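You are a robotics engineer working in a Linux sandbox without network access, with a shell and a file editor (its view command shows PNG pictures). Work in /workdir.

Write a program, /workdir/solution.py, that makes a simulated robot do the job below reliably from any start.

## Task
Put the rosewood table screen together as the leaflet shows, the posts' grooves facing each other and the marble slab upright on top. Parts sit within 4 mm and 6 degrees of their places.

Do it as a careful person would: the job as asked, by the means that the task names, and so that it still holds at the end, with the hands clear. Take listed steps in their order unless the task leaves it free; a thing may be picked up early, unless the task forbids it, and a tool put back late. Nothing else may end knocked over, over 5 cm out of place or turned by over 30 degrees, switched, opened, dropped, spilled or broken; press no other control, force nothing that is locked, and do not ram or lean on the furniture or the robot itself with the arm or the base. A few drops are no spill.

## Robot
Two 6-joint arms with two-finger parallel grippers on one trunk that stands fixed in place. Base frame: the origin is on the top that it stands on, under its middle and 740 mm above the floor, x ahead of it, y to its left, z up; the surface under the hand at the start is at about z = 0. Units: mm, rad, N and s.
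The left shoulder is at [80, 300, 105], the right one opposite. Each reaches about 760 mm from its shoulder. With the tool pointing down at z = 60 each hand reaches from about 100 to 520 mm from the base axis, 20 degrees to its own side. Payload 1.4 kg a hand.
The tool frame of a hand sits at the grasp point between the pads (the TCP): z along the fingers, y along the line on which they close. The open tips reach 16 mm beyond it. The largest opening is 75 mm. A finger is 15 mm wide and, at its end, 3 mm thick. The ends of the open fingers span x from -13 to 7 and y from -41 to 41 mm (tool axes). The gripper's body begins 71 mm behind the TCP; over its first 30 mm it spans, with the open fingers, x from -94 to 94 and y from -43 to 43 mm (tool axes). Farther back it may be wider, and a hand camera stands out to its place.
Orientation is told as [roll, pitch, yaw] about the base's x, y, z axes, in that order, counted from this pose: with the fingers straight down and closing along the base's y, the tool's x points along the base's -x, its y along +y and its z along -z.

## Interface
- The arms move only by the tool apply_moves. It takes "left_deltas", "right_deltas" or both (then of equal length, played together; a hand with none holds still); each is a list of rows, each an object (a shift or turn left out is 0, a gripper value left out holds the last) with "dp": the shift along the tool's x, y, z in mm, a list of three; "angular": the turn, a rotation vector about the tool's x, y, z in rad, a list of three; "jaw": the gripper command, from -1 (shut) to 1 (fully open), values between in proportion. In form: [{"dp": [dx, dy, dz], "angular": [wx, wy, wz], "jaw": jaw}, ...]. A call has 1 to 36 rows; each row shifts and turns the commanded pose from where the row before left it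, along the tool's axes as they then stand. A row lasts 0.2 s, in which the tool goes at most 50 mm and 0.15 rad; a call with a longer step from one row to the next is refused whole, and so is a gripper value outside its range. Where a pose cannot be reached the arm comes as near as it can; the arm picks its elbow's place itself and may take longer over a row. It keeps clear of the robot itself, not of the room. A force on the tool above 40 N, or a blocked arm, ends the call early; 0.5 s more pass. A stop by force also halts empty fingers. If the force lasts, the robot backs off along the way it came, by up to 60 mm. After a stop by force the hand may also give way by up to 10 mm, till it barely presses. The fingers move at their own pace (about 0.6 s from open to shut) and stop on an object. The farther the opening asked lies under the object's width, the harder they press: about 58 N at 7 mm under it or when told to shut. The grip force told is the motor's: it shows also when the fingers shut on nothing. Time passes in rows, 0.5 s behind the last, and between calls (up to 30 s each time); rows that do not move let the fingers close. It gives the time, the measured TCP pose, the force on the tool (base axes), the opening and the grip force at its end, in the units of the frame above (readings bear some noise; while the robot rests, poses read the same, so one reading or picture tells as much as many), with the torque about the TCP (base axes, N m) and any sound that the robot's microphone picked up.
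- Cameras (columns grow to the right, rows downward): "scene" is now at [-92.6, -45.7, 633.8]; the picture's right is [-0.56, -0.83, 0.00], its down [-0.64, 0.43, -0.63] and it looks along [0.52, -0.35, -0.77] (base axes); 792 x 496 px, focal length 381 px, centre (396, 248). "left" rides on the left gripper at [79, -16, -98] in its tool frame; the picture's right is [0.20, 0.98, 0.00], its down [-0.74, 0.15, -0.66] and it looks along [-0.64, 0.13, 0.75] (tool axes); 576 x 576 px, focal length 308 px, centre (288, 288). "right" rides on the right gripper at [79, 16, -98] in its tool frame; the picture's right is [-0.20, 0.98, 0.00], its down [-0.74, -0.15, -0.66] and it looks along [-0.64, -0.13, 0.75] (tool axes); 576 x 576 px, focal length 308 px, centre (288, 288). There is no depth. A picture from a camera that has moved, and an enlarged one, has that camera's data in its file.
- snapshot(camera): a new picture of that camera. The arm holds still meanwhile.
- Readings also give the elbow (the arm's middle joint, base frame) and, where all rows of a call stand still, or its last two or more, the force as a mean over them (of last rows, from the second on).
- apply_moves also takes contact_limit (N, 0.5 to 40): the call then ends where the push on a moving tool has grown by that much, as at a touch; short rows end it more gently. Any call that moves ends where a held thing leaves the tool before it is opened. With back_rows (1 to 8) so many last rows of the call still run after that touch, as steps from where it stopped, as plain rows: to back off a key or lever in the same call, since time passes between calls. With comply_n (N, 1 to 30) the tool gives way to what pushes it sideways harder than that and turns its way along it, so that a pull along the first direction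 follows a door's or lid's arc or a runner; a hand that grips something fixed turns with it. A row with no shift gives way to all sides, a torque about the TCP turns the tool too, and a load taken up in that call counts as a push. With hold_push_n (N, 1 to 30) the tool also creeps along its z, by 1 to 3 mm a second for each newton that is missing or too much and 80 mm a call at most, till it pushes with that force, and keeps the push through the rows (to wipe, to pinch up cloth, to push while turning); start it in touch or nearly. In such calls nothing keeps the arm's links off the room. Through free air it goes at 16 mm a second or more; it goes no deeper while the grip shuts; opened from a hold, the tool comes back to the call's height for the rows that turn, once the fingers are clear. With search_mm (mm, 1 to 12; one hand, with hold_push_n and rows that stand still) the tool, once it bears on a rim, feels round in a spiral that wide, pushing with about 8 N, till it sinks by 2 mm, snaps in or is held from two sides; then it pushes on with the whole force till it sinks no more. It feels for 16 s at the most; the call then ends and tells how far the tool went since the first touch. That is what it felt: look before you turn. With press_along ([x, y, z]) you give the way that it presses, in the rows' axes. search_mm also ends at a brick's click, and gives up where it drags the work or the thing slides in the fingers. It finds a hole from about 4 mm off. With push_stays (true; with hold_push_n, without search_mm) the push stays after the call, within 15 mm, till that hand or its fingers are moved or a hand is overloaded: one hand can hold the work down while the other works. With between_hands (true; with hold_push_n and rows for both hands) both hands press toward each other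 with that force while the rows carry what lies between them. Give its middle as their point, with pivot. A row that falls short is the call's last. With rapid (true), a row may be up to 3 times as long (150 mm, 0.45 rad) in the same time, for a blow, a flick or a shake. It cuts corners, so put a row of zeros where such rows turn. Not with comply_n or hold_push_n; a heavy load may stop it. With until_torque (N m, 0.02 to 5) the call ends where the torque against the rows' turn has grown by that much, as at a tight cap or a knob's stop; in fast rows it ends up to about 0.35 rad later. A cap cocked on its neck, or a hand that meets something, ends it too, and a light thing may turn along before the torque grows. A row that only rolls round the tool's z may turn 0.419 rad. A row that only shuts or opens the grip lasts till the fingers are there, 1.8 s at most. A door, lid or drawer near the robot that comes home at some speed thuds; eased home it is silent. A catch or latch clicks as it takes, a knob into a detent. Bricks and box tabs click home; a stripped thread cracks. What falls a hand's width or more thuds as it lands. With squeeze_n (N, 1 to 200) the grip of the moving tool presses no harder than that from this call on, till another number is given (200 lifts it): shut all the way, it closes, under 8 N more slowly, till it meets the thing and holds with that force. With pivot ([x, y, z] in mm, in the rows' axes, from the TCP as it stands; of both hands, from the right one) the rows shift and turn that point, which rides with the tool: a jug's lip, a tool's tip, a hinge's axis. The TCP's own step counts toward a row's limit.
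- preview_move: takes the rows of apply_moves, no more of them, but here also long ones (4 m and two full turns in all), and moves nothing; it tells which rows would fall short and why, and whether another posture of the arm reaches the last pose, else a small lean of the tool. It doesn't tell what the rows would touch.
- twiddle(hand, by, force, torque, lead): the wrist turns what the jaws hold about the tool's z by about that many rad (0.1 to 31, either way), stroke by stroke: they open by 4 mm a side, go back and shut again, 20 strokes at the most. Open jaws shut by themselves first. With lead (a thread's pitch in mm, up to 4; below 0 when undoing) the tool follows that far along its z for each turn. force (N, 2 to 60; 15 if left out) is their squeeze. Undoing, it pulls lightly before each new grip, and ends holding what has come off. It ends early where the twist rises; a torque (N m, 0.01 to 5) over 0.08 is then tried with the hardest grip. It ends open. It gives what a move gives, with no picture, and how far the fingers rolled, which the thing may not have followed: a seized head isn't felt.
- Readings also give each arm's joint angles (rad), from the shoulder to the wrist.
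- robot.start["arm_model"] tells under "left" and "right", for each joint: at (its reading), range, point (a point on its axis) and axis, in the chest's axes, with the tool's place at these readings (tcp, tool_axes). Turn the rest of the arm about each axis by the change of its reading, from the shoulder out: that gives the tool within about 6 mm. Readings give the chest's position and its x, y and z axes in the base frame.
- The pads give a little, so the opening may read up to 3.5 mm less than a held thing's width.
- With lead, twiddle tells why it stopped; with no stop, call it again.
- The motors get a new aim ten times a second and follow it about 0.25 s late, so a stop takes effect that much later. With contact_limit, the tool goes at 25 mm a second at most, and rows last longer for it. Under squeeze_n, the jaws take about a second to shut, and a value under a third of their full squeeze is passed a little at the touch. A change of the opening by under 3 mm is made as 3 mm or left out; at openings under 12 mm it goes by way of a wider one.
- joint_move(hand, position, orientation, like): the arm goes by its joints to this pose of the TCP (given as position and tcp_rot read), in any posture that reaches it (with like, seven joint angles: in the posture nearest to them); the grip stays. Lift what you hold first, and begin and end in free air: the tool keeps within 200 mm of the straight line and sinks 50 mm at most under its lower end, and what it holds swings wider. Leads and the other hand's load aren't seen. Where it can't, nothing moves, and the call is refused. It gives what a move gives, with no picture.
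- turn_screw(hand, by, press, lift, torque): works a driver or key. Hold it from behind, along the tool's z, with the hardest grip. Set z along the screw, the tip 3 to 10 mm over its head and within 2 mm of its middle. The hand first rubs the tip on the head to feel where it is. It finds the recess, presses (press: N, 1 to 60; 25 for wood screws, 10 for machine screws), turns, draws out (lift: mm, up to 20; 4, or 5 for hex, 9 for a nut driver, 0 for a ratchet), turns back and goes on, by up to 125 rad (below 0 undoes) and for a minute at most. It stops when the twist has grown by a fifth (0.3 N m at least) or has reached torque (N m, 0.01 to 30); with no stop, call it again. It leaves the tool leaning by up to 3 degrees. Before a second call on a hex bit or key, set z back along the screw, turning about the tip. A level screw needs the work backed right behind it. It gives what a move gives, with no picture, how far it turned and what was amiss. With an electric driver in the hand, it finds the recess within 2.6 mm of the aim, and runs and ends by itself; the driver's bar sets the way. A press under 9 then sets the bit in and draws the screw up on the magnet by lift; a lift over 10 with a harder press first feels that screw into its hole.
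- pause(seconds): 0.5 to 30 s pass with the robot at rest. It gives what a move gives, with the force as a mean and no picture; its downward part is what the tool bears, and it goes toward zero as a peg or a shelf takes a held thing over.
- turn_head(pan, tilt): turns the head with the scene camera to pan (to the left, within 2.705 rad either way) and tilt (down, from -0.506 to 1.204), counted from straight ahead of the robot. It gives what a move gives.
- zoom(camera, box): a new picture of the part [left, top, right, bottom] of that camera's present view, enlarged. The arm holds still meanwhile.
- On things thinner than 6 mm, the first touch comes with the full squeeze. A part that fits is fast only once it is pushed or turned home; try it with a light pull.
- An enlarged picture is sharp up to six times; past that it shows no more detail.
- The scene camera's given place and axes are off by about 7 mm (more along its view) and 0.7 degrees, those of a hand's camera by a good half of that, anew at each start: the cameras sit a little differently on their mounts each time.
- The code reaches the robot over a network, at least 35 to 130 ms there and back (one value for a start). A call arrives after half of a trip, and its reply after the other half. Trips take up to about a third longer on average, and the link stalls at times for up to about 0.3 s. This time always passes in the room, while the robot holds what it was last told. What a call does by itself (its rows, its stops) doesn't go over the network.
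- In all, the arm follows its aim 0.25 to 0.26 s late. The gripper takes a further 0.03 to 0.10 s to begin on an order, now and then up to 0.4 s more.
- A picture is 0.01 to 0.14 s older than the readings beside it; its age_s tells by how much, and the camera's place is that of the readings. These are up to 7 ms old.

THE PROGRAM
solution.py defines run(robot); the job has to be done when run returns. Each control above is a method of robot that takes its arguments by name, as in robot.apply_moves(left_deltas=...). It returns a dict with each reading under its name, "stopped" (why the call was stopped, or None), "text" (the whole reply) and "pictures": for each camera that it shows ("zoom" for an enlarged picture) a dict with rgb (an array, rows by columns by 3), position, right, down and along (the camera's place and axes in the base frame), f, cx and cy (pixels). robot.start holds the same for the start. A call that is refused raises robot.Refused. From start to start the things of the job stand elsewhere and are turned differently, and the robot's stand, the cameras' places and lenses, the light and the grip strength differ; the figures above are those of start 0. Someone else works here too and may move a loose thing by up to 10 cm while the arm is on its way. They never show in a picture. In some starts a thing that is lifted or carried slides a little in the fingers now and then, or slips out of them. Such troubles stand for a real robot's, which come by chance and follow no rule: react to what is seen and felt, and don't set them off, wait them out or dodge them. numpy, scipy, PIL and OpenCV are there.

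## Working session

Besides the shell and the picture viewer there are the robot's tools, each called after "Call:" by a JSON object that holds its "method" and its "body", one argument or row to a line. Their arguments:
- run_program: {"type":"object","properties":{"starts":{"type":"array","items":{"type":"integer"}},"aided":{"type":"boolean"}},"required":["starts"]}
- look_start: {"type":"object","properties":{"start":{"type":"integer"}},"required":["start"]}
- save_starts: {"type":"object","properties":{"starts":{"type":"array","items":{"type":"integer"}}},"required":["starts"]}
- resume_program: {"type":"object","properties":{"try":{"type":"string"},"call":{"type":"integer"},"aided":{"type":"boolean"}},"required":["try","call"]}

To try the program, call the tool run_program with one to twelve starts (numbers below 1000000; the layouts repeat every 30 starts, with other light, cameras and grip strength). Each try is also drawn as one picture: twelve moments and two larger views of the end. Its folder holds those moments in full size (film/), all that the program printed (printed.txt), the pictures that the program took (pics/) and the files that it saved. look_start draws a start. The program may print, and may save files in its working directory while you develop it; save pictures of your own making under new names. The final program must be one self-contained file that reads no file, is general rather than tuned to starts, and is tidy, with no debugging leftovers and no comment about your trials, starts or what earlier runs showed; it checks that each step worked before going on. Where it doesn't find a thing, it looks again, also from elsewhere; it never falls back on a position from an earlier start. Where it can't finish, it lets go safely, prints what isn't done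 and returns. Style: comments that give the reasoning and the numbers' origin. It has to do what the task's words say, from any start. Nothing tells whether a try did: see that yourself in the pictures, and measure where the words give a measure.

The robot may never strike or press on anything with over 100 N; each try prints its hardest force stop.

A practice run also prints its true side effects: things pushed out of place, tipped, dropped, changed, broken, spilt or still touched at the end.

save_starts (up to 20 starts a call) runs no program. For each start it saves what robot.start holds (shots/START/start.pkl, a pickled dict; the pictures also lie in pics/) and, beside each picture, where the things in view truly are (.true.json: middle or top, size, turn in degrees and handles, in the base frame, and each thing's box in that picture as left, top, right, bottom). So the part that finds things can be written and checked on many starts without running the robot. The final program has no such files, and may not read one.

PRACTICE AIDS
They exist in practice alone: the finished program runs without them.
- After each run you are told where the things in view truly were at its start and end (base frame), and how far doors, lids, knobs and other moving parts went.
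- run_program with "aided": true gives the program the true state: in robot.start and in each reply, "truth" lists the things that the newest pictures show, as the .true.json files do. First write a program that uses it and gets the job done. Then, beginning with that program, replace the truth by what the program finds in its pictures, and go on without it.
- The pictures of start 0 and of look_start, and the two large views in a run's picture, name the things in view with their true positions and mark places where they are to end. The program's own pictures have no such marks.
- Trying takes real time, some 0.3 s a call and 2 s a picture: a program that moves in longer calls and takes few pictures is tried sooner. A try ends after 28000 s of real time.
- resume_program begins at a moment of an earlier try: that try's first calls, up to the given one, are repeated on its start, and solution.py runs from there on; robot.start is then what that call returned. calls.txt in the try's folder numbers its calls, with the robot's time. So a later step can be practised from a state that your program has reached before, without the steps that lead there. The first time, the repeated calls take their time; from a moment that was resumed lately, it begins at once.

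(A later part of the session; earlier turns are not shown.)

```bash
cd /workdir; cat src/f_grasps.py src/i_eyes.py
```

```text
# ---------------------------------------------------------------------------------------------
# Ways to hold each part
# ---------------------------------------------------------------------------------------------

# `pose` is the tool's in the part's frame.  A grasp that is not `square` serves only to lay a part elsewhere.
Grasp = namedtuple('Grasp', 'pose width opening cost square', defaults=[True])
TIP_HALF = 9.5         # half the width of a fingertip
TIP_CLEAR = 3.3        # left between a fingertip and what the part lies on


def grasp_at(tip, azimuth, tilt, width, cost=0.0, roll=0):
    """Grasp with the middle of the fingertips at this point of the part."""
    # The thin parts stand close together in the holder, so the fingers open less for them.
    opening = width + (12 if width < 10 else 16)
    return Grasp(shift(*tip) @ leaning(azimuth, tilt, roll) @ shift(3.5, 0, -17), width, opening, cost)


def tip_height(floor, tilt):
    return floor + TIP_CLEAR + TIP_HALF * abs(np.sin(tilt * DEG))


def post_grasps():
    grasps = []
    for azimuth in (0, 90, 180, 270):
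        half, width = (9, 20) if azimuth % 180 == 0 else (10, 18)
        # From the side: to raise a post that lies (the hand cannot be quite level over the
        # stand, hence the tilts below 90), or only to lay it down elsewhere.
        # The camera sees only up to 80 mm toward the tenon, and the mortise should be in view.
        sides = [(tilt, z, 0, max((z + 26) * np.sin(tilt * DEG) - 58, 0) / 4)
                 for tilt in (48, 55, 63, 72) for z in (34, 44, 55, 70)]
        sides += [(tilt, z, roll, 1.0 + abs(z - 55) / 25) for tilt in (70, 90, 110) for z in (15, 55, 100)
                  for roll in (0, 180) if (tilt, z, roll) != (70, 55, 0)]
        for tilt, z, roll, cost in sides:
            # Where no table is in the way, the fingers reach right past the post for a firmer hold.
            for past, extra in [(-tip_height(-half, 90 - tilt), 0.5)] + [(12, 0)] * (tilt < 70 and z < 60):
                tip = turn(Z, azimuth * DEG)[:3, :3] @ [past, 0, z]
                grasps.append(grasp_at(tip, azimuth, tilt, width, cost + extra, roll))
        # From above: to turn a post that stands.
        for tilt in (12, 24, 36, 48):
            tip = turn(Z, azimuth * DEG)[:3, :3] @ [tilt / 5, 0, POST_LENGTH - 26]
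            grasps.append(grasp_at(tip, azimuth, tilt, width, 0.5))
    return grasps


def bracket_grasps():
    """The fingers have to stay off the post, which is 1 mm from the straight edge.

    Either their sloping back edge is toward it, with the hand tilted so that this edge is
    upright, or their straight front edge is, with the camera above the post.  Where the holder
    allows neither, the bracket is stood on the table for a new grip.
    """
    table = (    # azimuth, places of the fingertips, tilts, cost
        (0, ((8, 20), (8, 30)), (0, 12, 24, 34, 42, 48, 55), 0.0),
        (0, ((3, 15),), (42, 48, 55), 1.0),
        (0, ((8, 40),), (-10, 0, 6, 12, 18, 24, 34, 42, 48, 55, 65, 75), 1.0),
        (0, ((12, 50),), (-10, 0, 8, 15, 22, 30), 1.5),
        (180, ((4.5, 20), (4.5, 30)), (-30, -20, -10, 0), 0.5),
        (180, ((6, 42),), (-50, -40, -30, -20, -10, 0, 10), 1.0),
        (180, ((8, 50),), (-15, -10, -5, 0, 5, 10), 1.5))
    return [grasp_at((x, 0, z), azimuth, tilt, 8, cost)
            for azimuth, tips, tilts, cost in table for x, z in tips for tilt in tilts]


def toppled_bracket_grasps():
    """By the edges, at the waist or the neck, where these are parallel; tilts over 60 only shift it."""
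    places = ((6.2, 23, 23.6), (12.2, 47, 11.8))    # x and z of the fingertips, and the width there
    stances = ((51, 0), (55, 0), (59, 0), (44, 180), (48, 180), (52, 180), (68, 0), (90, 0), (90, 180), (110, 0))
    return [grasp_at((x, side * -tip_height(-4, 90 - tilt), z + np.clip((tilt - 60) / 4, 0, 7)),
                     side * 90, tilt, width, 3.0, roll)._replace(square=False)
            for x, z, width in places for side in (1, -1) for tilt, roll in stances]


def bar_grasps(floor, width):
    """Panel and rail; held off the middle, the hand fits lower between the posts."""
    return [grasp_at((x, 0, tip_height(floor, tilt)), 0, tilt, width, abs(x) / 30)
            for tilt in (-15, 0, 8, 15, 22, 30, 40) for x in (-48, -36, -24, -12, 0)]


def leaning_rail_grasps():
    """A hand that leans outward reaches farther; the pads then hold the rail by two of its edges."""
    return [Grasp(shift(z=12) @ turn(X, lean * DEG) @ shift(z=-8) @ grasp_at((0, 0, tip_height(0, tilt)), 0, tilt, 18).pose,
                  20.0, 34.0, 4.0, False) for tilt in (0, 20, 35) for lean in (-12, 12)]


def slab_grasps():
    """Over its centre of mass, as deep as the palm allows; so high up the hand has to lean."""
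    return [grasp_at((x, 0, SLAB_HEIGHT - depth), 0, tilt, 14, (12 - x) / 10) for x, depth, tilt in (
        (12, 26, 34), (12, 26, 42), (12, 25, 50), (12, 22, 58), (-6, 20, 70), (-10, 17, 82))]


def stand_grasps():
    """By the middle of the beam, which is over its centre of mass."""
    return [grasp_at((0, 0, tip_height(5, tilt)), 0, tilt, 17.6, abs(tilt) / 30) for tilt in (-15, 0, 20, 35)]


def from_both_ends(grasps):
    return grasps + [grasp._replace(pose=HALF_TURN @ grasp.pose) for grasp in grasps]


GRASPS = {'post': post_grasps(), 'bracket': bracket_grasps() + toppled_bracket_grasps(),
          'panel': from_both_ends(bar_grasps(HOLDER_TOP - SLOTS['panel'][2, 3], 8)),
          'rail': from_both_ends(bar_grasps(0, 18) + leaning_rail_grasps()),
          'slab': from_both_ends(slab_grasps()),
          'stand': from_both_ends(stand_grasps())}
# With a post in it the stand is dragged by the end of a foot, or by the beam while there is room.
DRAG_GRASPS = GRASPS['stand'] + from_both_ends([grasp_at((x, -42, tip_height(1, tilt)), 90, tilt, 28, 2.0)
                                                for x in (-POST_X, POST_X) for tilt in (44, 52)])


# ---------------------------------------------------------------------------------------------
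# Looking
# ---------------------------------------------------------------------------------------------

# Share of a model's edges that a fit finds: 0.4 to 0.85 if it is true, by the light; at most 0.33
# after a wide search in a wrong place, and under 0.2 on the bare table.
FOUND, STILL_THERE = 0.45, 0.27
LIKELY = {'leaflet': 0.15, 'post': 0.62, 'rail': 0.62}    # colour scores worth a closer look; else 0.5
HEAD_TILT = 0.887      # shows the table from the robot's foot to the leaflet
THINGS = ('holder', 'leaflet1', 'leaflet2', 'stand', 'post1', 'post2', 'rail', *SLOTS)


def node_of(camera):
    return f'{camera} camera'


def verdict(fit):
    """Whether a thing is there by this fit: True, False, or None if too little of it shows."""
    if fit is None or fit.shown < 0.12 and fit.support < 0.6:
        return None
    return True if fit.support > STILL_THERE else False if fit.shown > 0.3 else None


class Eyes:
    def __init__(self, robot, belief, arms):
        self.robot, self.belief, self.arms = robot, belief, arms
        self.lenses = {camera: View(node_of(camera), picture) for camera, picture in robot.start['pictures'].items()}
        self.mounts = {}
        self.contents = {'holder': SLOTS}    # what stands in the things that are yet to be found
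        self.fallen = set()                  # kinds of which a part may lie any way up
        self.last_seen = {}                  # where the thing of each kind was that has gone last
        # The mounts are off by some 7 mm and 0.7 degrees, the hands' by half of that; most along the view.
        belief.put('head', None, camera_pose(robot.start['pictures']['scene']), spread(0.3, 0.03))
        belief.put(node_of('scene'), 'head', np.eye(4), spread([4, 4, 8], 0.5))

    def mount(self, side):
        """Learn where a resting hand's camera is said to sit."""
        picture = self.robot.snapshot(camera=side)['pictures'][side]
        self.mounts[side] = inverse(NOMINAL[side].tool(self.belief.joints[side])) @ camera_pose(picture)
        self.belief.put(node_of(side), side, self.mounts[side], spread([2.5, 2.5, 5], 0.3))

    def view(self, camera, window=None):
        if window is None:
            picture = self.robot.snapshot(camera=camera)['pictures'][camera]
        else:
            picture = self.robot.zoom(camera=camera, box=window)['pictures']['zoom']
        if camera in SIDES:
            joints = NOMINAL[camera].joints(camera_pose(picture) @ inverse(self.mounts[camera]))
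            if np.isfinite(joints).all():
                self.arms[camera].note_joints(joints, self.belief.opening[camera])
        return View(node_of(camera), picture, window and self.lenses[camera].grey)

    def turn_head(self, pan, tilt=HEAD_TILT):
        self.robot.turn_head(pan=float(pan), tilt=float(tilt))
        picture = self.robot.snapshot(camera='scene')['pictures']['scene']
        self.belief.put('head', None, camera_pose(picture), spread(0.3, 0.03))
        return View(node_of('scene'), picture)

    def close_up(self, camera, points, margin):
        """An enlarged view of these points of the base frame, with some mm round them."""
        lens = self.lenses[camera]
        seen = apply(inverse(self.belief.pose(lens.camera)), points)
        if camera == 'scene' and not lens.covers(seen, 25).all():
            x, y, z = points.mean(0) - self.belief.pose('head')[:3, 3]
            self.turn_head(np.arctan2(y, x), min(np.arctan2(-z, np.hypot(x, y)), 1.2))
            seen = apply(inverse(self.belief.pose(lens.camera)), points)
        pixels, border = lens.project(seen), margin * lens.focal / np.maximum(seen[:, 2:], 50)
        low, high = np.clip([(pixels - border).min(0), (pixels + border).max(0)], 0, lens.size)
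        share = max(((high - low) / lens.size).max(), 1 / 5)
        if share > 0.9:
            return self.view(camera)
        low = np.clip((low + high - share * lens.size) / 2, 0, (1 - share) * lens.size)
        return self.view(camera, np.r_[low, low + share * lens.size].round().tolist())

    def corners(self, names):
        return np.vstack([apply(self.belief.pose(name), shape_of(name).corners) for name in names])

    def freedoms(self, name):
        """Covariances of how a thing may have moved, when it has: the likely way first."""
        parent, pose = self.belief.parent[name], self.belief.local[name]
        if parent is None:
            return [on_table(name, pose, 10, 6)]
        if parent in SIDES:
            # Between the pads it slides downward, and hardly turns.  Seen edge on, it would fit
            # many a wrong pose if it were given more freedom.
            down = np.r_[unit(self.belief.pose(parent)[2, :3] * [1, 0, 1]), 0, 0, 0]
            slides = spread([0.8, 0.3, 0.8], np.array([0.5, 1.5, 0.5])) + 7 ** 2 * np.outer(down, down)
            return [adjoint(inverse(pose)) @ cov @ adjoint(inverse(pose)).T
                    for cov in (slides, spread([5, 0.3, 5], np.array([0.5, 4, 0.5])))]
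        if parent == 'holder':    # its slots are wide enough to lean in
            return [spread([0.7, 0.8, 0.4], np.array([6, 1.5, 1.5])), spread([2, 2, 5], np.array([10, 4, 3]))]
        if name in BARS:    # they can push the posts aside, or bind
            return [spread([2.5, 1.2, height], np.array([1.2, 0.7, 0.7])) for height in (0.7, 15)]
        splay = [spread(0.3, np.array([0.6, 3.0, 0.5]))] * (kind_of(name) == 'post')
        return [spread([0.6, 0.8, 3], 1.5), *splay, spread([0.6, 0.8, 6], 1.5)]

    def around(self, eye):
        """The bodies other than the camera's own housing."""
        return [(owner, body, pose) for owner, body, pose in self.belief.bodies()
                if not body.holds(apply(inverse(pose), eye[None, :3, 3]), 3.0)[0]]

    def model(self, view, name):
        """The thing with all that stands in it, and whatever may hide them in this view."""
        belief, family = self.belief, self.belief.family(name)
        members = [(shape_of(member), np.eye(4) if member == name else belief.local[member]) for member in family]
        eye = belief.pose(view.camera)
        others = [(body, inverse(eye) @ pose, 8.0 if owner in SIDES and node_of(owner) != view.camera else 1.0)
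                  for owner, body, pose in self.around(eye) if owner not in family]
        return members, others

    def fit(self, view, name, slack_cov=0.0):
        members, others = self.model(view, name)
        expected = self.belief.relative(view.camera, name)[0]
        return fit_model(view, members, expected, self.belief.doubt(view.camera, name) + slack_cov, others)

    def possible(self, view, name, fit):
        """A part cannot be lower than its slot or seat, however well some parallel edge there fits."""
        parent = self.belief.parent[name]
        seats = [pose for seat, pose in PLACES.get(parent, {}).items() if kind_of(seat) == kind_of(name)]
        return not seats or (inverse(self.belief.relative(view.camera, parent)[0]) @ fit.pose - seats[0])[2, 3] > -6

    def recognise(self, view, name):
        """Correct the belief by this view of a thing.  True, False, or None if too little shows."""
        if name == 'slab' and node_of(self.belief.parent[name]) == view.camera:
            if slide := slide_of(view, SHAPES[name], self.belief.relative(view.camera, name)[0]):
                self.belief.local[name] = self.belief.local[name] @ shift(z=-slide)
                self.belief.loosen(name, spread([1, 0.2, 1.5], 0.3))
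        freedoms = self.freedoms(name)
        self.belief.loosen(name, 0.04 ** 2 * freedoms[0])
        fit, taken = self.fit(view, name), 0.0
        # The grip tells that a held part is there.  Where it is, the head may judge only if much of it shows.
        held = self.belief.parent[name] in SIDES
        least, shown = STILL_THERE if held else FOUND, 0.45 if held and view.camera == node_of('scene') else 0.12
        for freedom in freedoms:
            moved = fit and self.fit(view, name, freedom)
            if (moved and moved.shown > shown and moved.support > least and self.possible(view, name, moved)
                    and outdoes(view, moved, fit)):
                fit, taken = moved, freedom
        self.belief.loosen(name, taken)
        if verdict(fit):
            self.belief.observe(view.camera, name, fit.pose, fit.information)
        return verdict(fit)

    def view_of(self, camera, names):
        doubt = max(np.sqrt(self.belief.doubt(node_of(camera), name).diagonal()[:3].max()) for name in names)
        points = self.corners([member for name in names for member in self.belief.family(name)])
        return self.close_up(camera, points, 14 + 2.5 * doubt)

    def look(self, camera, names):
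        """Look at the things in one picture; tells for each whether it was there."""
        view = self.view_of(camera, names)
        return {name: self.recognise(view, name) for name in names}

    def has_risen(self, camera, name):
        """Whether a thing that should lie on the table is seen to have been pulled up."""
        view = self.close_up(camera, self.corners([name]), 40)
        down, up = self.fit(view, name), self.fit(view, name, spread([1.5, 1.5, 15], np.array([3, 3, 1])))
        return bool(down and up and outdoes(view, up, down) and (self.belief.pose(view.camera) @ up.pose)[2, 3] > 7)

    def forget(self, name):
        if self.belief.parent[name] is not None or kind_of(name) == 'bracket':
            self.fallen.add(kind_of(name))
        self.last_seen[kind_of(name)] = self.corners([name]).mean(0) * [1, 1, 0]
        self.contents[name] = {member: self.belief.local[member] for member in self.belief.family(name)[1:]}
        self.belief.drop(name)

    def on_table(self):
        return [name for name in self.belief.things() if self.belief.parent[name] is None and kind_of(name) != 'leaflet']

    def forget_loose_parts(self):
        """When the work is stuck, one of them may have been taken for another."""
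        for name in self.on_table():
            if kind_of(name) in ORDER:
                self.forget(name)

    def review(self):
        """Look again at all that is known, and forget what has gone."""
        for name in self.on_table():
            view = self.view_of('scene', [name])
            if self.recognise(view, name) is False:
                self.forget(name)
                continue
            # Parts that stand in it are partly hidden: good enough to count them, not to measure them.
            for member in self.belief.family(name)[1:]:
                if verdict(self.fit(view, member)) is False and self.recognise(view, member) is False:
                    self.forget(member)

    def missing(self, kind=None):
        """The things to be looked for; what stands in a missing thing will be found with it."""
        elsewhere = [member for name, members in self.contents.items() if name not in self.belief.parent
                     for member in members]
        return [name for name in THINGS if kind in (None, kind_of(name))
                and name not in self.belief.parent and name not in elsewhere]

    def lacking(self):
        """A leaflet is only an obstacle, and one that the head cannot see is out of the way."""
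        return [name for name in self.missing() if kind_of(name) != 'leaflet']

    def suppose(self, name, parent, pose):
        self.belief.put(name, parent, pose, spread(0.1, 0.1))
        self.belief.loosen(name, self.freedoms(name)[-1])
        for member, place in self.contents.get(name, {}).items():
            self.belief.put(member, name, place, spread([0.7, 0.7, 0.3], 0.8))

    def credit(self, view, name, fit):
        """How strongly edges and colours speak for a fit; 0 if they leave doubt."""
        members, others = self.model(view, name)
        others = [(shape, fit.pose @ place) for shape, place in members[1:]] + [other[:2] for other in others]
        # A true fit matches by 0.7 or more.  A leaflet is printed all over, so there only the edges tell.
        match = 0.85 if kind_of(name) == 'leaflet' else colour_match(view, shape_of(name), fit.pose, others)
        if fit.support + 0.4 * (match - 0.7) < FOUND or match < 0.6:
            return 0.0
        # Each edge that is found speaks for a model, and each that is missing against it.
        # A post that is taken end for end has nearly as many, but its match is 0.1 lower.
        return (fit.support - STILL_THERE) * fit.edges.weights.sum() + 200 * match

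    def identify(self, camera, guesses):
        """Enlarge the place of these guesses (kind, parent, pose) and take the one that fits best.

        Returns the thing's name, or None, and whether it is sure.
        """
        belief = self.belief
        points = [apply(belief.pose(parent) @ pose, SHAPES[kind].corners) for kind, parent, pose in guesses]
        view, trials = self.close_up(camera, np.vstack(points), 30), []
        for kind, parent, pose in guesses:
            for name in self.missing(kind)[:1]:
                self.suppose(name, parent, pose)
                fit = self.fit(view, name)
                if fit and fit.shown > 0.35 and self.possible(view, name, fit):
                    off = (belief.pose(view.camera) @ fit.pose - belief.pose(name))[:3] @ [*SHAPES[kind].centre, 1]
                    if credit := self.credit(view, name, fit):
                        trials.append((credit, fit, np.linalg.norm(off), name, parent, pose))
                belief.drop(name)
        if not trials:
            return None, False
        _, fit, distance, name, *place = max(trials, key=lambda trial: trial[0])
        self.suppose(name, *place)
        belief.observe(view.camera, name, fit.pose, fit.information)
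        # A fit that has come a long way may have stopped short of the truth; for a leaflet that will do.
        sure = distance < 18 or kind_of(name) == 'leaflet'
        if kind_of(name) in ('post', 'rail'):
            sure &= ends_show(view, shape_of(name), fit.pose, [other[:2] for other in self.model(view, name)[1]])
        return name, sure

    def try_usual_places(self, camera, kind):
        """A part that has got away may well be in a slot or seat, and look there like one that lies."""
        for parent, places in PLACES.items():
            for pose in (pose for seat, pose in places.items() if kind_of(seat) == kind):
                taken = any(gap(pose, self.belief.local[name])[0] < 10 for name in self.belief.family(parent)[1:])
                if parent in self.belief.parent and kind in self.fallen and self.missing(kind) and not taken:
                    poses = pose @ turn(Z, np.arange(4 if kind == 'post' else 1) * 90 * DEG)
                    self.identify(camera, [(kind, parent, turned) for turned in poses])

    def survey(self):
        """Search the whole table with the head's camera."""
        if not self.lacking():
            return
        shots = [(self.turn_head(pan), self.belief.pose('head')) for pan in (0.35, -0.7)]
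        for kind in dict.fromkeys(map(kind_of, THINGS)):
            self.try_usual_places('scene', kind)
            for view, head in shots:
                self.comb('scene', view, head @ self.belief.local[view.camera], kind)

    def glance(self, side):
        """Take in all that a hand's camera sees."""
        view = self.view(side)
        for name in self.on_table():
            self.recognise(view, name)
        for kind in dict.fromkeys(map(kind_of, self.lacking())):
            self.try_usual_places(side, kind)
            self.comb(side, view, self.belief.pose(view.camera), kind)

    def in_sight(self, side, q, points):
        """For each posture, which points the hand's camera would see well."""
        cameras = self.belief.linkage(side).tool(q) @ self.mounts[side]
        rays = points - cameras[:, None, :3, 3]
        seen, distance = rays @ cameras[:, :3, :3], np.linalg.norm(rays, axis=2)
        # The fingers cover the lower half of the picture.
        return (self.lenses[side].covers(seen, 110) & (seen[..., 1] < 0)
                & (distance < 420) & (rays[..., 2] < -0.55 * distance))

    def hidden(self, points):
        """Which of the points the head's camera cannot see."""
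        eye = self.belief.pose(node_of('scene'))[:3, 3]
        hidden = np.zeros(len(points), bool)
        for _, body, pose in self.belief.bodies():
            hidden |= body.hides(apply(inverse(pose), eye[None])[0], apply(inverse(pose), points), 5.0)
            hidden &= ~body.holds(apply(inverse(pose), points), 5.0)
        return hidden

    def comb(self, camera, view, eye, kind):
        """Try the likeliest places for a missing kind of thing in one view."""
        if not self.missing(kind):
            return
        covered = silhouettes(view, eye, [piece[1:] for piece in self.around(eye)], 1)
        found = [place for rest in self.rests(kind) for place in search(view, eye, covered, kind, rest)]
        found = [(score, pose, apply(pose, SHAPES[kind].centre[None])) for score, pose in found
                 if score > LIKELY.get(kind, 0.5)]
        tried = []
        # A thing that has fallen or been moved is seldom over 100 mm from where it was.
        for _, pose, centre in sorted(found, key=lambda place: max(
                np.linalg.norm(place[2] - self.last_seen.get(kind, place[2])) - 100, 0) / 300 - place[0]):
            if not self.missing(kind) or len(tried) > 2:
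                break
            taken = any(shape_of(name).holds(apply(inverse(at), centre), 12.0)[0]
                        for name, at in self.belief.scene().items())
            if not taken and all(np.linalg.norm(centre - other) > 15 for other in tried):
                tried.append(centre)
                self.make_sure(camera, kind, pose)

    def make_sure(self, camera, kind, pose):
        """Identify what lies at a likely place; if that leaves doubt, once more from where the fit ended."""
        for _ in range(2):
            name, sure = self.identify(camera, self.look_alikes(kind, pose))
            if sure or name is None:
                return
            kind, pose = kind_of(name), self.belief.pose(name)
            self.belief.drop(name)

    def rests(self, kind):
        return RESTS.get(kind, [])[:None if kind in self.fallen else 1]

    def look_alikes(self, kind, pose):
        """Guesses that show much the same patch of colour."""
        centre = shift(*(pose @ [*SHAPES[kind].centre, 1])[:2])
        if kind in ('holder', 'stand'):
            return [(kind, None, centre @ end @ inverse(centre) @ pose) for end in BOTH_WAYS]
        if kind not in ('post', 'rail'):
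            return [(kind, None, pose)]
        length = pose[:3, Z if kind == 'post' else X]
        lying = centre @ turn(Z, np.arctan2(length[1], length[0]))
        return [('rail', None, lying)] + [('post', None, lying @ end @ rest)
                                          for rest in self.rests('post') for end in BOTH_WAYS]
```

```bash
cd /workdir; cat src/j_job.py
```

```text
# ---------------------------------------------------------------------------------------------
# The job
# ---------------------------------------------------------------------------------------------

PRACTICE_VIEWS = 6
PUSH = 2.5             # N; enough to overcome the joints' friction and slide down a chamfer
GIVE = 1.5             # mm by which the arm then reads lower, though the part has not moved
# Where a part that has landed on a rim is tried, and how widely it is rubbed there: (x, y, radius).
# A chamfer catches it from 1.5 mm off.  For a bar, x is the way that frees it from a post's top.
PEG_TRIES = ((0, 0, 1.6), (0, 0, 2.4), (0, 0, 3.2), (-3.5, 0, 2.4), (1.5, 3.5, 2.4), (1.5, -3.5, 2.4),
             (-2.5, 4.5, 2.4), (-2.5, -4.5, 2.4), (4.5, 0, 2.4), (-6.5, 0, 2.4))
BAR_TRIES = ((0, 0, 3), (2, 0, 3), (2, 2.5, 3), (2, -2.5, 3), (4.5, 0, 4), (3, 5, 3), (3, -5, 3), (7, 0, 5), (10, 0, 5))
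# A bar has under 1 mm of play lengthwise, so it goes in one end first: slanted, and moved aside.
# That leaves 2 mm either way before the shoulder lands on the post or the tenon misses the groove.
SLANT, ASIDE = 3.5 * DEG, 1.1
SPLAYED = 6.0          # mm between the posts' tops; a tenon beside its groove adds 9 or more
LEAN = spread([0.15, 0.15, 0.05], np.array([0.7, 0.7, 1.2]))    # of a post in its mortise
# Of the 4 mm and 6 degrees that the task allows, the rest is for the error of measuring.
SEATED, TRUE, SQUARE = 3.5, 2.5, 4.5 * DEG    # the slab is set true twice before less will do
MOST_STEPS, MOST_TROUBLES = 45, 12

# A place for a part: its pose in the parent's frame, how far above that it is let go, and the
# ways from there into free air for the laden hand and for the open one.
Spot = namedtuple('Spot', 'parent pose drop laden_way open_way')
# A stretch of the way down: poses of the hand, the leading point in the tool frame, how far that
# point may be left above its goal, and the (shift, sways) to be tried if it is left higher.
# A shift that has helped is kept, until a stage begins `afresh`.
Stage = namedtuple('Stage', 'way point allowed tries afresh', defaults=[False])


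class Job:
    def __init__(self, robot):
        self.robot, self.belief = robot, Belief()
        self.arms = {side: Arm(robot, self.belief, side) for side in SIDES}
        self.eyes = Eyes(robot, self.belief, self.arms)
        self.room = self.working = None
        self.practised, self.failed = set(), []
        self.steps = self.stand_moves = self.truings = self.troubles = 0

    # ----- Getting about

    def space(self, side):
        return self.room.space(side, bodies_of(self.belief.scene()))

    def skin(self, side):
        """The hand as it is now, with what it holds."""
        held = [apply(self.belief.local[name], shape_of(name).skin) for name in self.belief.family(side)[1:]]
        return np.vstack([hand_skin(side, round(self.arms[side].opening())), *held])

    def go(self, side, q):
        for _ in range(3):
            if self.arms[side].travel(self.space(side), q, self.skin(side), (ROOMY, 12.0, 6.0)):
                return
            self.arms[side].rear()
        raise Trouble(f'the {side} arm finds no free way')

    def use(self, side):
        """Only one arm is out at a time."""
        if self.working not in (None, side):
            self.go(self.working, self.room.parked[self.working])
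        self.working = side

    def wake(self):
        """Draw both arms in, out of the head camera's way."""
        parked, reach = {}, []
        for side, arm in self.arms.items():
            start = arm.joints()
            parked[side] = np.r_[start[0], PARKED[1:]]
            reach += [apply(pose, body.corners) for q in (start, parked[side])
                      for body, pose in NOMINAL[side].bodies(q, WIDEST)]
            # Up first: the hand may start right behind the slab.
            arm.swing([start - [0, 0.3, 0, 0, 0, 0], parked[side]])
            self.eyes.mount(side)
        self.room = Room(self.belief, parked, np.vstack(reach))

    def withdraw(self):
        """From wherever the working arm is: set down what it holds, back out and draw it in."""
        if self.working is None:
            return
        side, belief = self.working, self.belief
        arm = self.arms[side]
        for name in belief.family(side)[1:]:
            if arm.opening() > 3.0:
                self.set_down(arm)
            self.eyes.forget(name)
        belief.load[side] = NO_LOAD
        if arm.squeezing:
            arm.set_opening(min(arm.opening() + 12, WIDEST))
        self.back_out(arm)
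        self.use(None)

    def set_down(self, arm):
        """Lower the hand until it or its load meets something: straight down, or else by the shoulder."""
        space, skin, drops = self.space(arm.side), self.skin(arm.side), np.arange(0, 400, 2.0)
        plumb = space.arm.joints(shift(z=-drops) @ arm.pose())
        for way in (plumb, arm.joints() + np.outer(drops / 400, [0, 1, 0, 0, 0, 0])):
            way = way[:(slack(way) > 0).argmin() or None]
            free = space.clear(apply(space.arm.tool(way), skin), 0.5)
            if not free.all():
                return arm.follow(way[:free.argmin() + 1:2])

    def back_out(self, arm):
        space, skin = self.space(arm.side), self.skin(arm.side)
        for _ in range(4):
            if space.clear(apply(arm.pose(), skin), ROOMY):
                return
            way = space.way_out(arm.pose(), skin)
            if way is not None:
                return arm.line(along(way, arm.pose()), 5.0)
            arm.rear()

    # ----- Finding things

    def take_stock(self):
        """Check what is known and find what is missing: with the head's camera, then with a hand's."""
        self.eyes.review()
        self.eyes.survey()
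        if 'stand' in self.belief.parent or 'holder' in self.belief.parent:
            self.room.widen(self.belief.scene())
            self.look_round()
        if lacking := self.eyes.lacking():
            if self.troubles % 2:
                self.eyes.forget_loose_parts()
            raise Trouble(f"not found: {', '.join(lacking)}")
        self.room.widen(self.belief.scene())
        self.use(None)
        for side, arm in self.arms.items():
            if (q := self.room.farther_out(side)) is not self.room.parked[side]:
                self.room.parked[side] = q
                arm.swing([q])
        if self.top_bar():
            self.inspect()

    def look_round(self):
        """Look into the head camera's blind spots, beginning where a thing was last, or near the others."""
        table = np.mgrid[0:600:30, -630:631:30, 5:6].reshape(3, -1).T.astype(float)
        table = table[inside(self.room.limits, table)]
        known = self.belief.pose('stand' if 'stand' in self.belief.parent else 'holder')[:3, 3]
        worth = 0.1 + self.eyes.hidden(table)
        for looks in range(7):
            if not self.eyes.lacking():
                return
            last = self.eyes.last_seen.get(kind_of(self.eyes.lacking()[0]))
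            middle, reach = (known, 200) if last is None or looks > 2 else (last, 70)
            near, options = np.exp(-np.linalg.norm(table - middle, axis=1) / reach), []
            for side in SIDES:
                q = self.free_postures(side)
                options.append((side, q, self.eyes.in_sight(side, q, table) @ (near * worth)))
            if side := self.peek(options):
                worth[self.eyes.in_sight(side, self.arms[side].joints()[None], table)[0]] *= 0.25

    def free_postures(self, side):
        """Random postures with the hand pointing down and so clear that the arm's errors do not matter."""
        random, space, found = np.random.default_rng(self.troubles), self.space(side), []
        for _ in range(15):
            q = random.uniform(JOINT_LOW + 0.2, JOINT_HIGH - 0.2, (10000, 6))
            tools = NOMINAL[side].tool(q)
            q = q[(tools[:, 2, 2] < -0.4) & (np.abs(tools[:, 2, 3] - 180) < 80)
                  & (np.abs(NOMINAL[side].joints(tools) - q).max(1) < 1e-6)]
            found.append(q[space.fits(q, hand_skin(side, WIDEST)[::9], 45.0)])
        return np.vstack(found)

    def peek(self, options):
        """Look from the best posture that can be got to, of (side, postures, merits); tells the side."""
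        for side, postures, merits in sorted(options, key=lambda option: -option[2].max(initial=-np.inf)):
            self.use(side)
            space, skin = self.space(side), hand_skin(side, WIDEST)
            if any(self.arms[side].travel(space, q, skin, (35.0, ROOMY)) for q in postures[np.argsort(-merits)[:20]]):
                self.eyes.glance(side)
                return side
        return None

    def practise(self, side):
        """Look at the stand or the holder from very different postures, to learn the arm's errors."""
        q = self.free_postures(side)
        marks = np.array([self.belief.pose(name)[:3, 3] + 20 * UP for name in ('stand', 'holder')])
        q = q[self.eyes.in_sight(side, q, marks).any(1)]
        chosen = [WORKING_POSTURE]
        for _ in range(min(PRACTICE_VIEWS, len(q))):
            chosen.append(q[np.min([np.linalg.norm(q - other, axis=1) for other in chosen], 0).argmax()])
        del chosen[0]
        while chosen:
            here = self.arms[side].joints()
            nearest = chosen.pop(np.argmin([np.linalg.norm(here - other) for other in chosen]))
            self.peek([(side, q, -np.linalg.norm(q - nearest, axis=1))])
        self.practised.add(side)

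    def must_see(self, side, names, extras=()):
        """Look with the hand's camera; what is not there, nor for the head's camera, is lost."""
        seen = self.eyes.look(side, [*extras, *names])
        for name in names:
            if seen[name] is False or seen[name] is None and self.belief.parent[name] is None:
                if not self.eyes.look('scene', [name])[name] and seen[name] is False:
                    if self.belief.parent[name] != side:
                        self.eyes.forget(name)
                    raise Trouble(f'the {name} is not where it was')

    # ----- Handling

    def grip(self, move, spot):
        name, side, grasp = move[:3]
        arm, belief = self.arms[side], self.belief
        names = [spot.parent, name] if spot.parent else [name]
        on_part, way = inverse(belief.pose(name)) @ move.hand, spot.open_way

        def hand(back=0.0):
            return shift(*back * unit(way[0])) @ belief.pose(name) @ on_part

        arm.set_opening(grasp.opening)
        self.go(side, arm.joints_for(along(way, hand())[-1]))
        self.must_see(side, names)
        arm.line([*along(way, hand())[-2::-1], hand(22.0)], 10.0)
        self.must_see(side, names)
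        arm.settle(hand(RUN_UP), way[0], 1.2)
        arm.line(hand())
        if np.linalg.norm(arm.miss(hand())) > 2.0:
            arm.learn(hand())
            arm.line(hand())
            if np.linalg.norm(arm.miss(hand())) > 6.0:
                raise Trouble(f'the hand does not get to the {name}')
        arm.set_opening(0.0)
        if not holds(arm, grasp):
            raise Trouble(f'the grip on the {name} is {arm.opening():.0f} mm wide')
        belief.hand_over(name, side, grasp.pose)

    def lift(self, move, spot):
        """Take the held part straight up out of the spot, and on into free air."""
        name, side = move[:2]
        arm, belief = self.arms[side], self.belief
        belief.load[side] = WEIGHTS[kind_of(name)], belief.local[name][:3] @ [*shape_of(name).centre, 1]
        entry = entry_of(name, belief.pose(spot.parent) @ spot.pose, spot.parent == 'stand')
        start, way = arm.pose(), belief.pose(name)[:3, Z] if spot.parent == 'holder' else UP    # it may lean there
        lifted = shift(*way * (max(entry[2, 3] - belief.pose(name)[2, 3], 0) + 3)) @ start
        arm.line([start, lifted])
        if spot.parent == 'stand' and any(self.eyes.has_risen(camera, 'stand') for camera in (side, 'scene')):
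            arm.line(start)
            self.let_go(move, spot)
            raise Trouble(f'the {name} sticks in the stand')
        arm.line(along(spot.laden_way, lifted), 8.0)
        self.must_see(side, [name])

    def rub(self, arm, hand, point, hop, sways):
        """Rub a part that has stopped short, with a light push straight down.

        The `sways` are three twists about the point, in the base's axes; the first two go round
        in an ellipse.  Friction would hold the part back, so it gets to a new place by a `hop`.
        """
        here = shift(z=-arm.miss(hand, point)[2]) @ hand
        if hop:
            arm.line([shift(z=6) @ arm.pose(), shift(z=6) @ here, here])
        angles, middle = np.linspace(0, 3 * np.pi, 16), shift(*here[:3] @ [*point, 1])
        ease = np.minimum(1, np.minimum(angles, angles[::-1]) / 1.5)
        motions = (ease * [np.cos(angles), np.sin(angles), np.sin(angles * 5 / 3)]).T @ sways
        arm.line([middle @ twist(motion) @ inverse(middle) @ here for motion in motions], CREEP, PUSH, point)
        # The soft wrist makes the push, which is weak and askew unless the joints before it keep their place.
        if abs(arm.miss(here, point)[2]) < 2:
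            arm.learn(here, 0.7 * (np.arange(6) < 3))

    def lower(self, arm, stages):
        """Creep down through the stages, until the part stops short and no try helps."""
        aside = np.eye(4)
        for way, point, allowed, tries, afresh in stages:
            first = aside = np.eye(4) if afresh else aside
            arm.line(aside @ way)
            tries, least, give = list(tries), -arm.miss(aside @ way[-1], point)[2], 0.0
            while (short := give - arm.miss(aside @ way[-1], point)[2]) > allowed:
                if short < least - 2:    # it has begun to sink
                    least = short
                    arm.line(aside @ way[-1])
                elif tries:
                    step, sways = tries.pop(0)
                    aside, give = shift(*step) @ first, GIVE
                    self.rub(arm, aside @ way[-1], point, step.any(), sways)
                else:
                    return

    def way_down(self, name, spot):
        """The hand's pose over a spot and the stages from there, as things are now believed to be."""
        belief, depth = self.belief, depth_of(name, spot)
        goal, held = belief.pose(spot.parent) @ spot.pose, belief.local[name]
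        hand, (lengthwise, across, _) = goal @ inverse(held), goal[:3, :3].T
        foot = apply(inverse(hand), np.r_[goal[:2, 3], apply(goal, shape_of(name).corners)[:, 2].min()][None])[0]
        over, none = shift(z=depth + HOVER) @ hand, np.zeros(3)
        if spot.parent is None:
            if kind_of(name) == 'bracket':
                # Its weight is near the straight edge.  Let go with a lean of 6 degrees that way it
                # falls, but so it does on the rebound from a lean of 1 degree the other way.
                hand = goal @ turn(Y, 2 * DEG) @ inverse(held)
            return shift(z=HOVER) @ hand, descent(hand, foot, 0.0)
        if spot.parent == 'holder' or name not in BARS:
            tries = [(x * lengthwise + y * across, radius * np.diag([1, 1, 0, 0, 0, 1.3 * DEG])[[0, 1, 5]])
                     for x, y, radius in PEG_TRIES]
            mouth = Stage([shift(z=depth - 5.5) @ hand], foot, 3.0, tries)
            return over, [mouth, *descent(hand, foot, depth - 5.5, tries[:3])]
        # The posts may lean a little, so the bar is lined up with the mouths of their grooves.
        ends = apply(inverse(spot.pose), self.post_tops())[:, :2]
        span = ends[0] - ends[1]
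        mouths = goal @ shift(*ends.mean(0), depth) @ turn(Z, np.arctan(span[1] / span[0]))
        near = np.sign(inverse(held)[0, 0])    # the end on the camera's side goes first
        aside, rise = near * (ASIDE + max(GROOVE_X - abs(span[0]) / 2, 0)), TENON_X * SLANT
        # The farther the end hangs below the hand, the less well it is known; missing the groove is the lesser harm.
        wide = aside + near * 0.7 * DEG * inverse(held)[2, 3]
        over, first, home, second = (mouths @ shift(x, 0, z) @ turn(Y, near * SLANT) @ inverse(held) for x, z in (
            (-wide, rise + HOVER), (-wide, rise - 5), (aside, rise - 5), (aside, -rise - 5)))
        stages = [Stage(way, held[:3] @ [end * TENON_X, 0, 0, 1], 2.8,
                        [(y * across - x * end * lengthwise, np.outer([0, radius, 0], [*across, *none]))
                         for x, y, radius in BAR_TRIES]) for way, end in (([first], near), ([home, second], -near))]
        # In the grooves it can only bind, like a drawer; then it is rocked.
        rocks = [(none, size * np.array([[*across, *none], [*none, *across * DEG], [*none, *lengthwise * DEG / 2]]))
                 for size in (2.0, 3.0, 4.0)]
        # An end that has missed its groove just pushes the post aside; swept across, it snaps in.
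        sweep = np.linspace(0, 2 * np.pi, 13)
        stages.append(Stage(mouths @ shift(0, 3.5 * np.sin(sweep), -9 - 1.5 * sweep) @ inverse(held), foot, 5.0, rocks))
        down = descent(shift(z=spot.drop) @ hand, foot, depth - 18 - spot.drop, rocks)
        return over, [*stages, down[0]._replace(afresh=True), *down[1:]]

    def posts(self):
        return [name for name in self.belief.family('stand') if kind_of(name) == 'post']

    def top_bar(self):
        """The bar that was put in last, in a list; an empty list if there is none."""
        return [name for name in BARS if self.belief.parent.get(name) == 'stand'][-1:]

    def post_tops(self):
        """The floors of the grooves at their mouths, in the stand's frame."""
        return np.array([self.belief.local[post][:3] @ [POST_X - GROOVE_X, 0, POST_LENGTH, 1] for post in self.posts()])

    def splayed(self):
        return np.abs(self.post_tops()[:, X]).sum() > 2 * GROOVE_X + SPLAYED

    def unsettle(self, bars=()):
        """Whatever has touched the posts may have tipped or righted them, and shifted the bars."""
        for seat, name in self.progress()[0].items():
            if name in self.posts():
                self.belief.put(name, 'stand', SEATS[seat], LEAN)
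            elif name in bars:
                pose = min(SEATS[seat] @ BOTH_WAYS, key=lambda pose: gap(pose, self.belief.local[name])[1])
                self.belief.put(name, 'stand', pose, self.eyes.freedoms(name)[0])

    def broadside(self, side):
        """Free postures from which a hand's camera sees the frame from its broad side, and their merits."""
        half, aside, down, roll = np.mgrid[0:181:180, -70:71:10, 20:61:10, 0:360:15].reshape(4, -1) * DEG
        far = np.array([[230], [280], [330]])
        # The frame is to fill the upper half of the picture, over the fingers.
        cameras = (self.belief.pose('stand') @ shift(z=95) @ turn(Z, half + aside) @ turn(X, -90 * DEG - down)
                   @ turn(Z, roll) @ shift(z=-far) @ turn(X, -18 * DEG))
        space = self.space(side)
        q = space.arm.joints(cameras @ inverse(self.eyes.mounts[side])).reshape(-1, 6)
        good = space.fits(q, hand_skin(side, WIDEST)[::9], 35.0) & (slack(q) > 0.1)
        return side, q[good], (np.cos(aside) * np.cos(down) - np.abs(far - 290) / 1000).ravel()[good]

    def inspect(self):
        """Measure the posts and the top bar with a hand's camera too: the head may see them only end on."""
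        names = [*self.posts(), *self.top_bar()]
        self.unsettle(names)
        if side := self.peek(map(self.broadside, sorted(self.practised))):
            self.eyes.look(side, names)
        self.use(None)
        self.eyes.look('scene', ['stand', *names])

    def put(self, move, spot):
        """Carry the held part to a spot and let it down; tells whether it went home."""
        name, side = move[:2]
        arm, belief = self.arms[side], self.belief
        names = [name, spot.parent] if spot.parent else [name]
        posts = self.posts() if spot.parent == 'stand' and kind_of(name) in BARS else []
        if posts:
            self.unsettle()
            self.eyes.look('scene', [*posts, 'stand'])

        def entry():
            pose = entry_of(name, belief.pose(spot.parent) @ spot.pose, spot.parent == 'stand')
            return pose @ inverse(belief.local[name])

        def line_up():
            over, stages = self.way_down(name, spot)
            arm.settle(over, UP, 1.0 if spot.parent else 2.0, stages[0].point)

        self.go(side, arm.joints_for(along(spot.laden_way, entry())[-1]))
        self.must_see(side, names, posts)
        arm.line([*along(spot.laden_way, entry())[-2::-1], shift(z=6) @ entry()], 8.0)
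        if spot.parent or kind_of(name) == 'bracket':
            self.must_see(side, names, posts)
            line_up()
            # The hand's camera judges distance along its view poorly; the head's looks across it.
            self.eyes.look('scene', names)
        self.must_see(side, names, posts)
        line_up()
        self.lower(arm, self.way_down(name, spot)[1])
        # Once it is well in, it is let go even if it binds: it sinks by itself, or can be pressed later.
        height = (belief.pose(name) - belief.pose(spot.parent) @ spot.pose)[2, 3]
        return height < max(depth_of(name, spot) - (14.0 if posts else 7.5), 4.0)

    def let_go(self, move, spot):
        name, side, grasp = move[:3]
        arm, belief = self.arms[side], self.belief
        belief.load[side], end = NO_LOAD, arm.pose()
        arm.line(end)    # takes the push off
        belief.put(name, spot.parent, spot.pose, spread(0.2, 0.2))
        belief.loosen(name, 0.1 * self.eyes.freedoms(name)[0])
        arm.set_opening(grasp.opening)
        arm.line(shift(*20 * unit(spot.open_way[0])) @ end)
        arm.line(along(spot.open_way, end), 8.0)
        self.must_see(side, [spot.parent, name] if spot.parent else [name])

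    def carry(self, move, source, target):
        """Take the held part to the target; if it will not go in, back to where it came from."""
        arm, at = self.arms[move.side], source
        for spot in (target, target, source):
            try:
                if at:
                    self.lift(move, at)
                else:
                    self.back_out(arm)
                at = None
                if spot.parent in (None, *self.belief.parent):
                    at = spot
                    if self.put(move, spot):
                        break
                    print(f'The {move.name} does not go home.')
            except Trouble as trouble:
                if not holds(arm, move.grasp):
                    raise
                print(f'Trouble: {trouble}.')
                at = None
        else:
            raise Trouble(f'the {move.name} can be put nowhere')
        self.let_go(move, spot)
        if spot is source:
            raise Trouble(f'the {move.name} had to be put back')

    def true_up(self, move, target):
        """Slide the slab over its seat, which takes rail and posts along, and press it down."""
        self.truings += 1
        stages = self.way_down('slab', target)[1]
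        self.arms[move.side].line(stages[-1].way)
        self.lower(self.arms[move.side], [stages[-1]._replace(tries=stages[2].tries)])
        self.let_go(move, target)

    def drag(self, move, target):
        """Slide the stand with its parts to the target."""
        arm, belief = self.arms[move.side], self.belief
        start = belief.pose('stand')
        way = np.concatenate([start[None], straight(start, target.pose, 20, 0.1)]) @ inverse(belief.local['stand'])
        try:
            arm.line(np.concatenate([shift(z=1) @ way, way[-1:]]), 6.0)
        finally:
            pose = belief.pose('stand')
            pose = shift(*pose[:2, 3]) @ turn(Z, np.arctan2(pose[1, 0], pose[0, 0]))
            belief.put('stand', None, pose, on_table('stand', pose, 4, 3))
        self.let_go(move, target._replace(pose=pose))

    # ----- The whole

    def progress(self):
        """Which part stands in which seat, and which of these seats are done."""
        standing, filled, parts = {}, set(), self.belief.family('stand')[1:]
        for name in parts:
            pose, kind = self.belief.local[name], kind_of(name)
            seat = min((seat for seat in SEATS if kind_of(seat) == kind), key=lambda seat: gap(SEATS[seat], pose)[0])
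            standing[seat] = name
            middle, near = shift(*shape_of(name).centre), TRUE if kind == 'slab' and self.truings < 2 else SEATED
            home = any(np.less(gap(SEATS[seat] @ symmetry @ middle, pose @ middle), (near, SQUARE)).all()
                       for symmetry in SYMMETRIES[kind])
            # A panel or rail that stands a little high is pressed down by the next bar.
            if name in self.top_bar():
                home = (home or name != 'slab' and pose[2, 3] < SEATS[seat][2, 3] + 12) and not self.splayed()
            elif kind != 'bracket' and self.top_bar():
                home = True    # the top bar cannot be home without them being so
            if home:
                filled.add(seat)
        return standing, filled

    def undone(self):
        return [seat for seat in SEATS if seat not in self.progress()[1]]

    def step(self):
        """Plan the next move from what is believed now and make it; tells the seat that it was for."""
        belief, (standing, filled) = self.belief, self.progress()
        self.steps += 1
        move = Planner(self.room, belief.scene(), standing, filled, self.failed).next_move(self.stand_moves < 4)
        if move is None:
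            self.eyes.forget_loose_parts()
            raise Trouble('no way is found to go on')
        self.use(move.side)
        if move.side not in self.practised:
            return self.practise(move.side)
        origin, parent = belief.parent[move.name], 'stand' if move.seat else None
        source = Spot(origin, inverse(belief.pose(origin)) @ move.hand @ inverse(move.grasp.pose), 0, *move.ways[1::-1])
        target = Spot(parent, inverse(belief.pose(parent)) @ move.goal, move.drop, *move.ways[2:])
        self.stand_moves += move.name == 'stand'
        # A grasp that has led to trouble costs more the next time, and so do those like it.
        self.failed.append((move.name, move.side, move.grasp))
        self.grip(move, source)
        if move.name == 'stand' and standing:
            self.drag(move, target)
        elif move.name == 'slab' and origin == 'stand' and not self.splayed():
            self.true_up(move, target)
        else:
            self.carry(move, source, target)
        self.failed.pop()
        # The groove of a fallen post may have been out of sight; now it shows at the top.
        if move.seat and kind_of(move.name) == 'post' and 'post' in self.eyes.fallen:
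            self.eyes.forget(move.name)
        return move.seat

    def work(self):
        """Step by step; after each bar and after any trouble, draw back and see how things stand."""
        while self.troubles < MOST_TROUBLES:
            try:
                self.withdraw()
                self.take_stock()
                if not self.undone() or self.steps >= MOST_STEPS:
                    return
                while self.undone() and not self.eyes.lacking() and self.steps < MOST_STEPS:
                    if self.step() in BARS:
                        break
            except (Trouble, self.robot.Refused) as trouble:
                self.troubles += 1
                print(f'Trouble: {trouble}.')


def along(way, pose):
    """The pose moved to each corner of a way."""
    return shift(*way.T) @ pose


def depth_of(name, spot):
    """How far a part goes into a spot."""
    return {None: 0.0, 'holder': SLOT_DEPTH, 'stand': TRAVEL.get(kind_of(name))}[spot.parent]


def descent(hand, point, height, tries=()):
    """Stages from this height down to a pose of the hand, and a little beyond.

    The arm is so soft that an aim even a whole stage below a touch presses with under 10 N.
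    """
    heights = np.linspace(height, -2.5, int(max(height + 2.5, 0) / 15) + 2)[1:]
    return [Stage([shift(z=z) @ hand], point, 5.0, tries) for z in heights]


def holds(arm, grasp):
    """The pads give by up to 3.5 mm."""
    return -3.5 < arm.opening() - grasp.width < 2.0


def run(robot):
    job = Job(robot)
    try:
        job.wake()
        job.work()
        job.withdraw()
    except Trouble as trouble:
        print(f'Trouble: {trouble}.')
    print(f"Not done: {', '.join(job.undone())}." if job.undone() else 'The screen is put together.')
```

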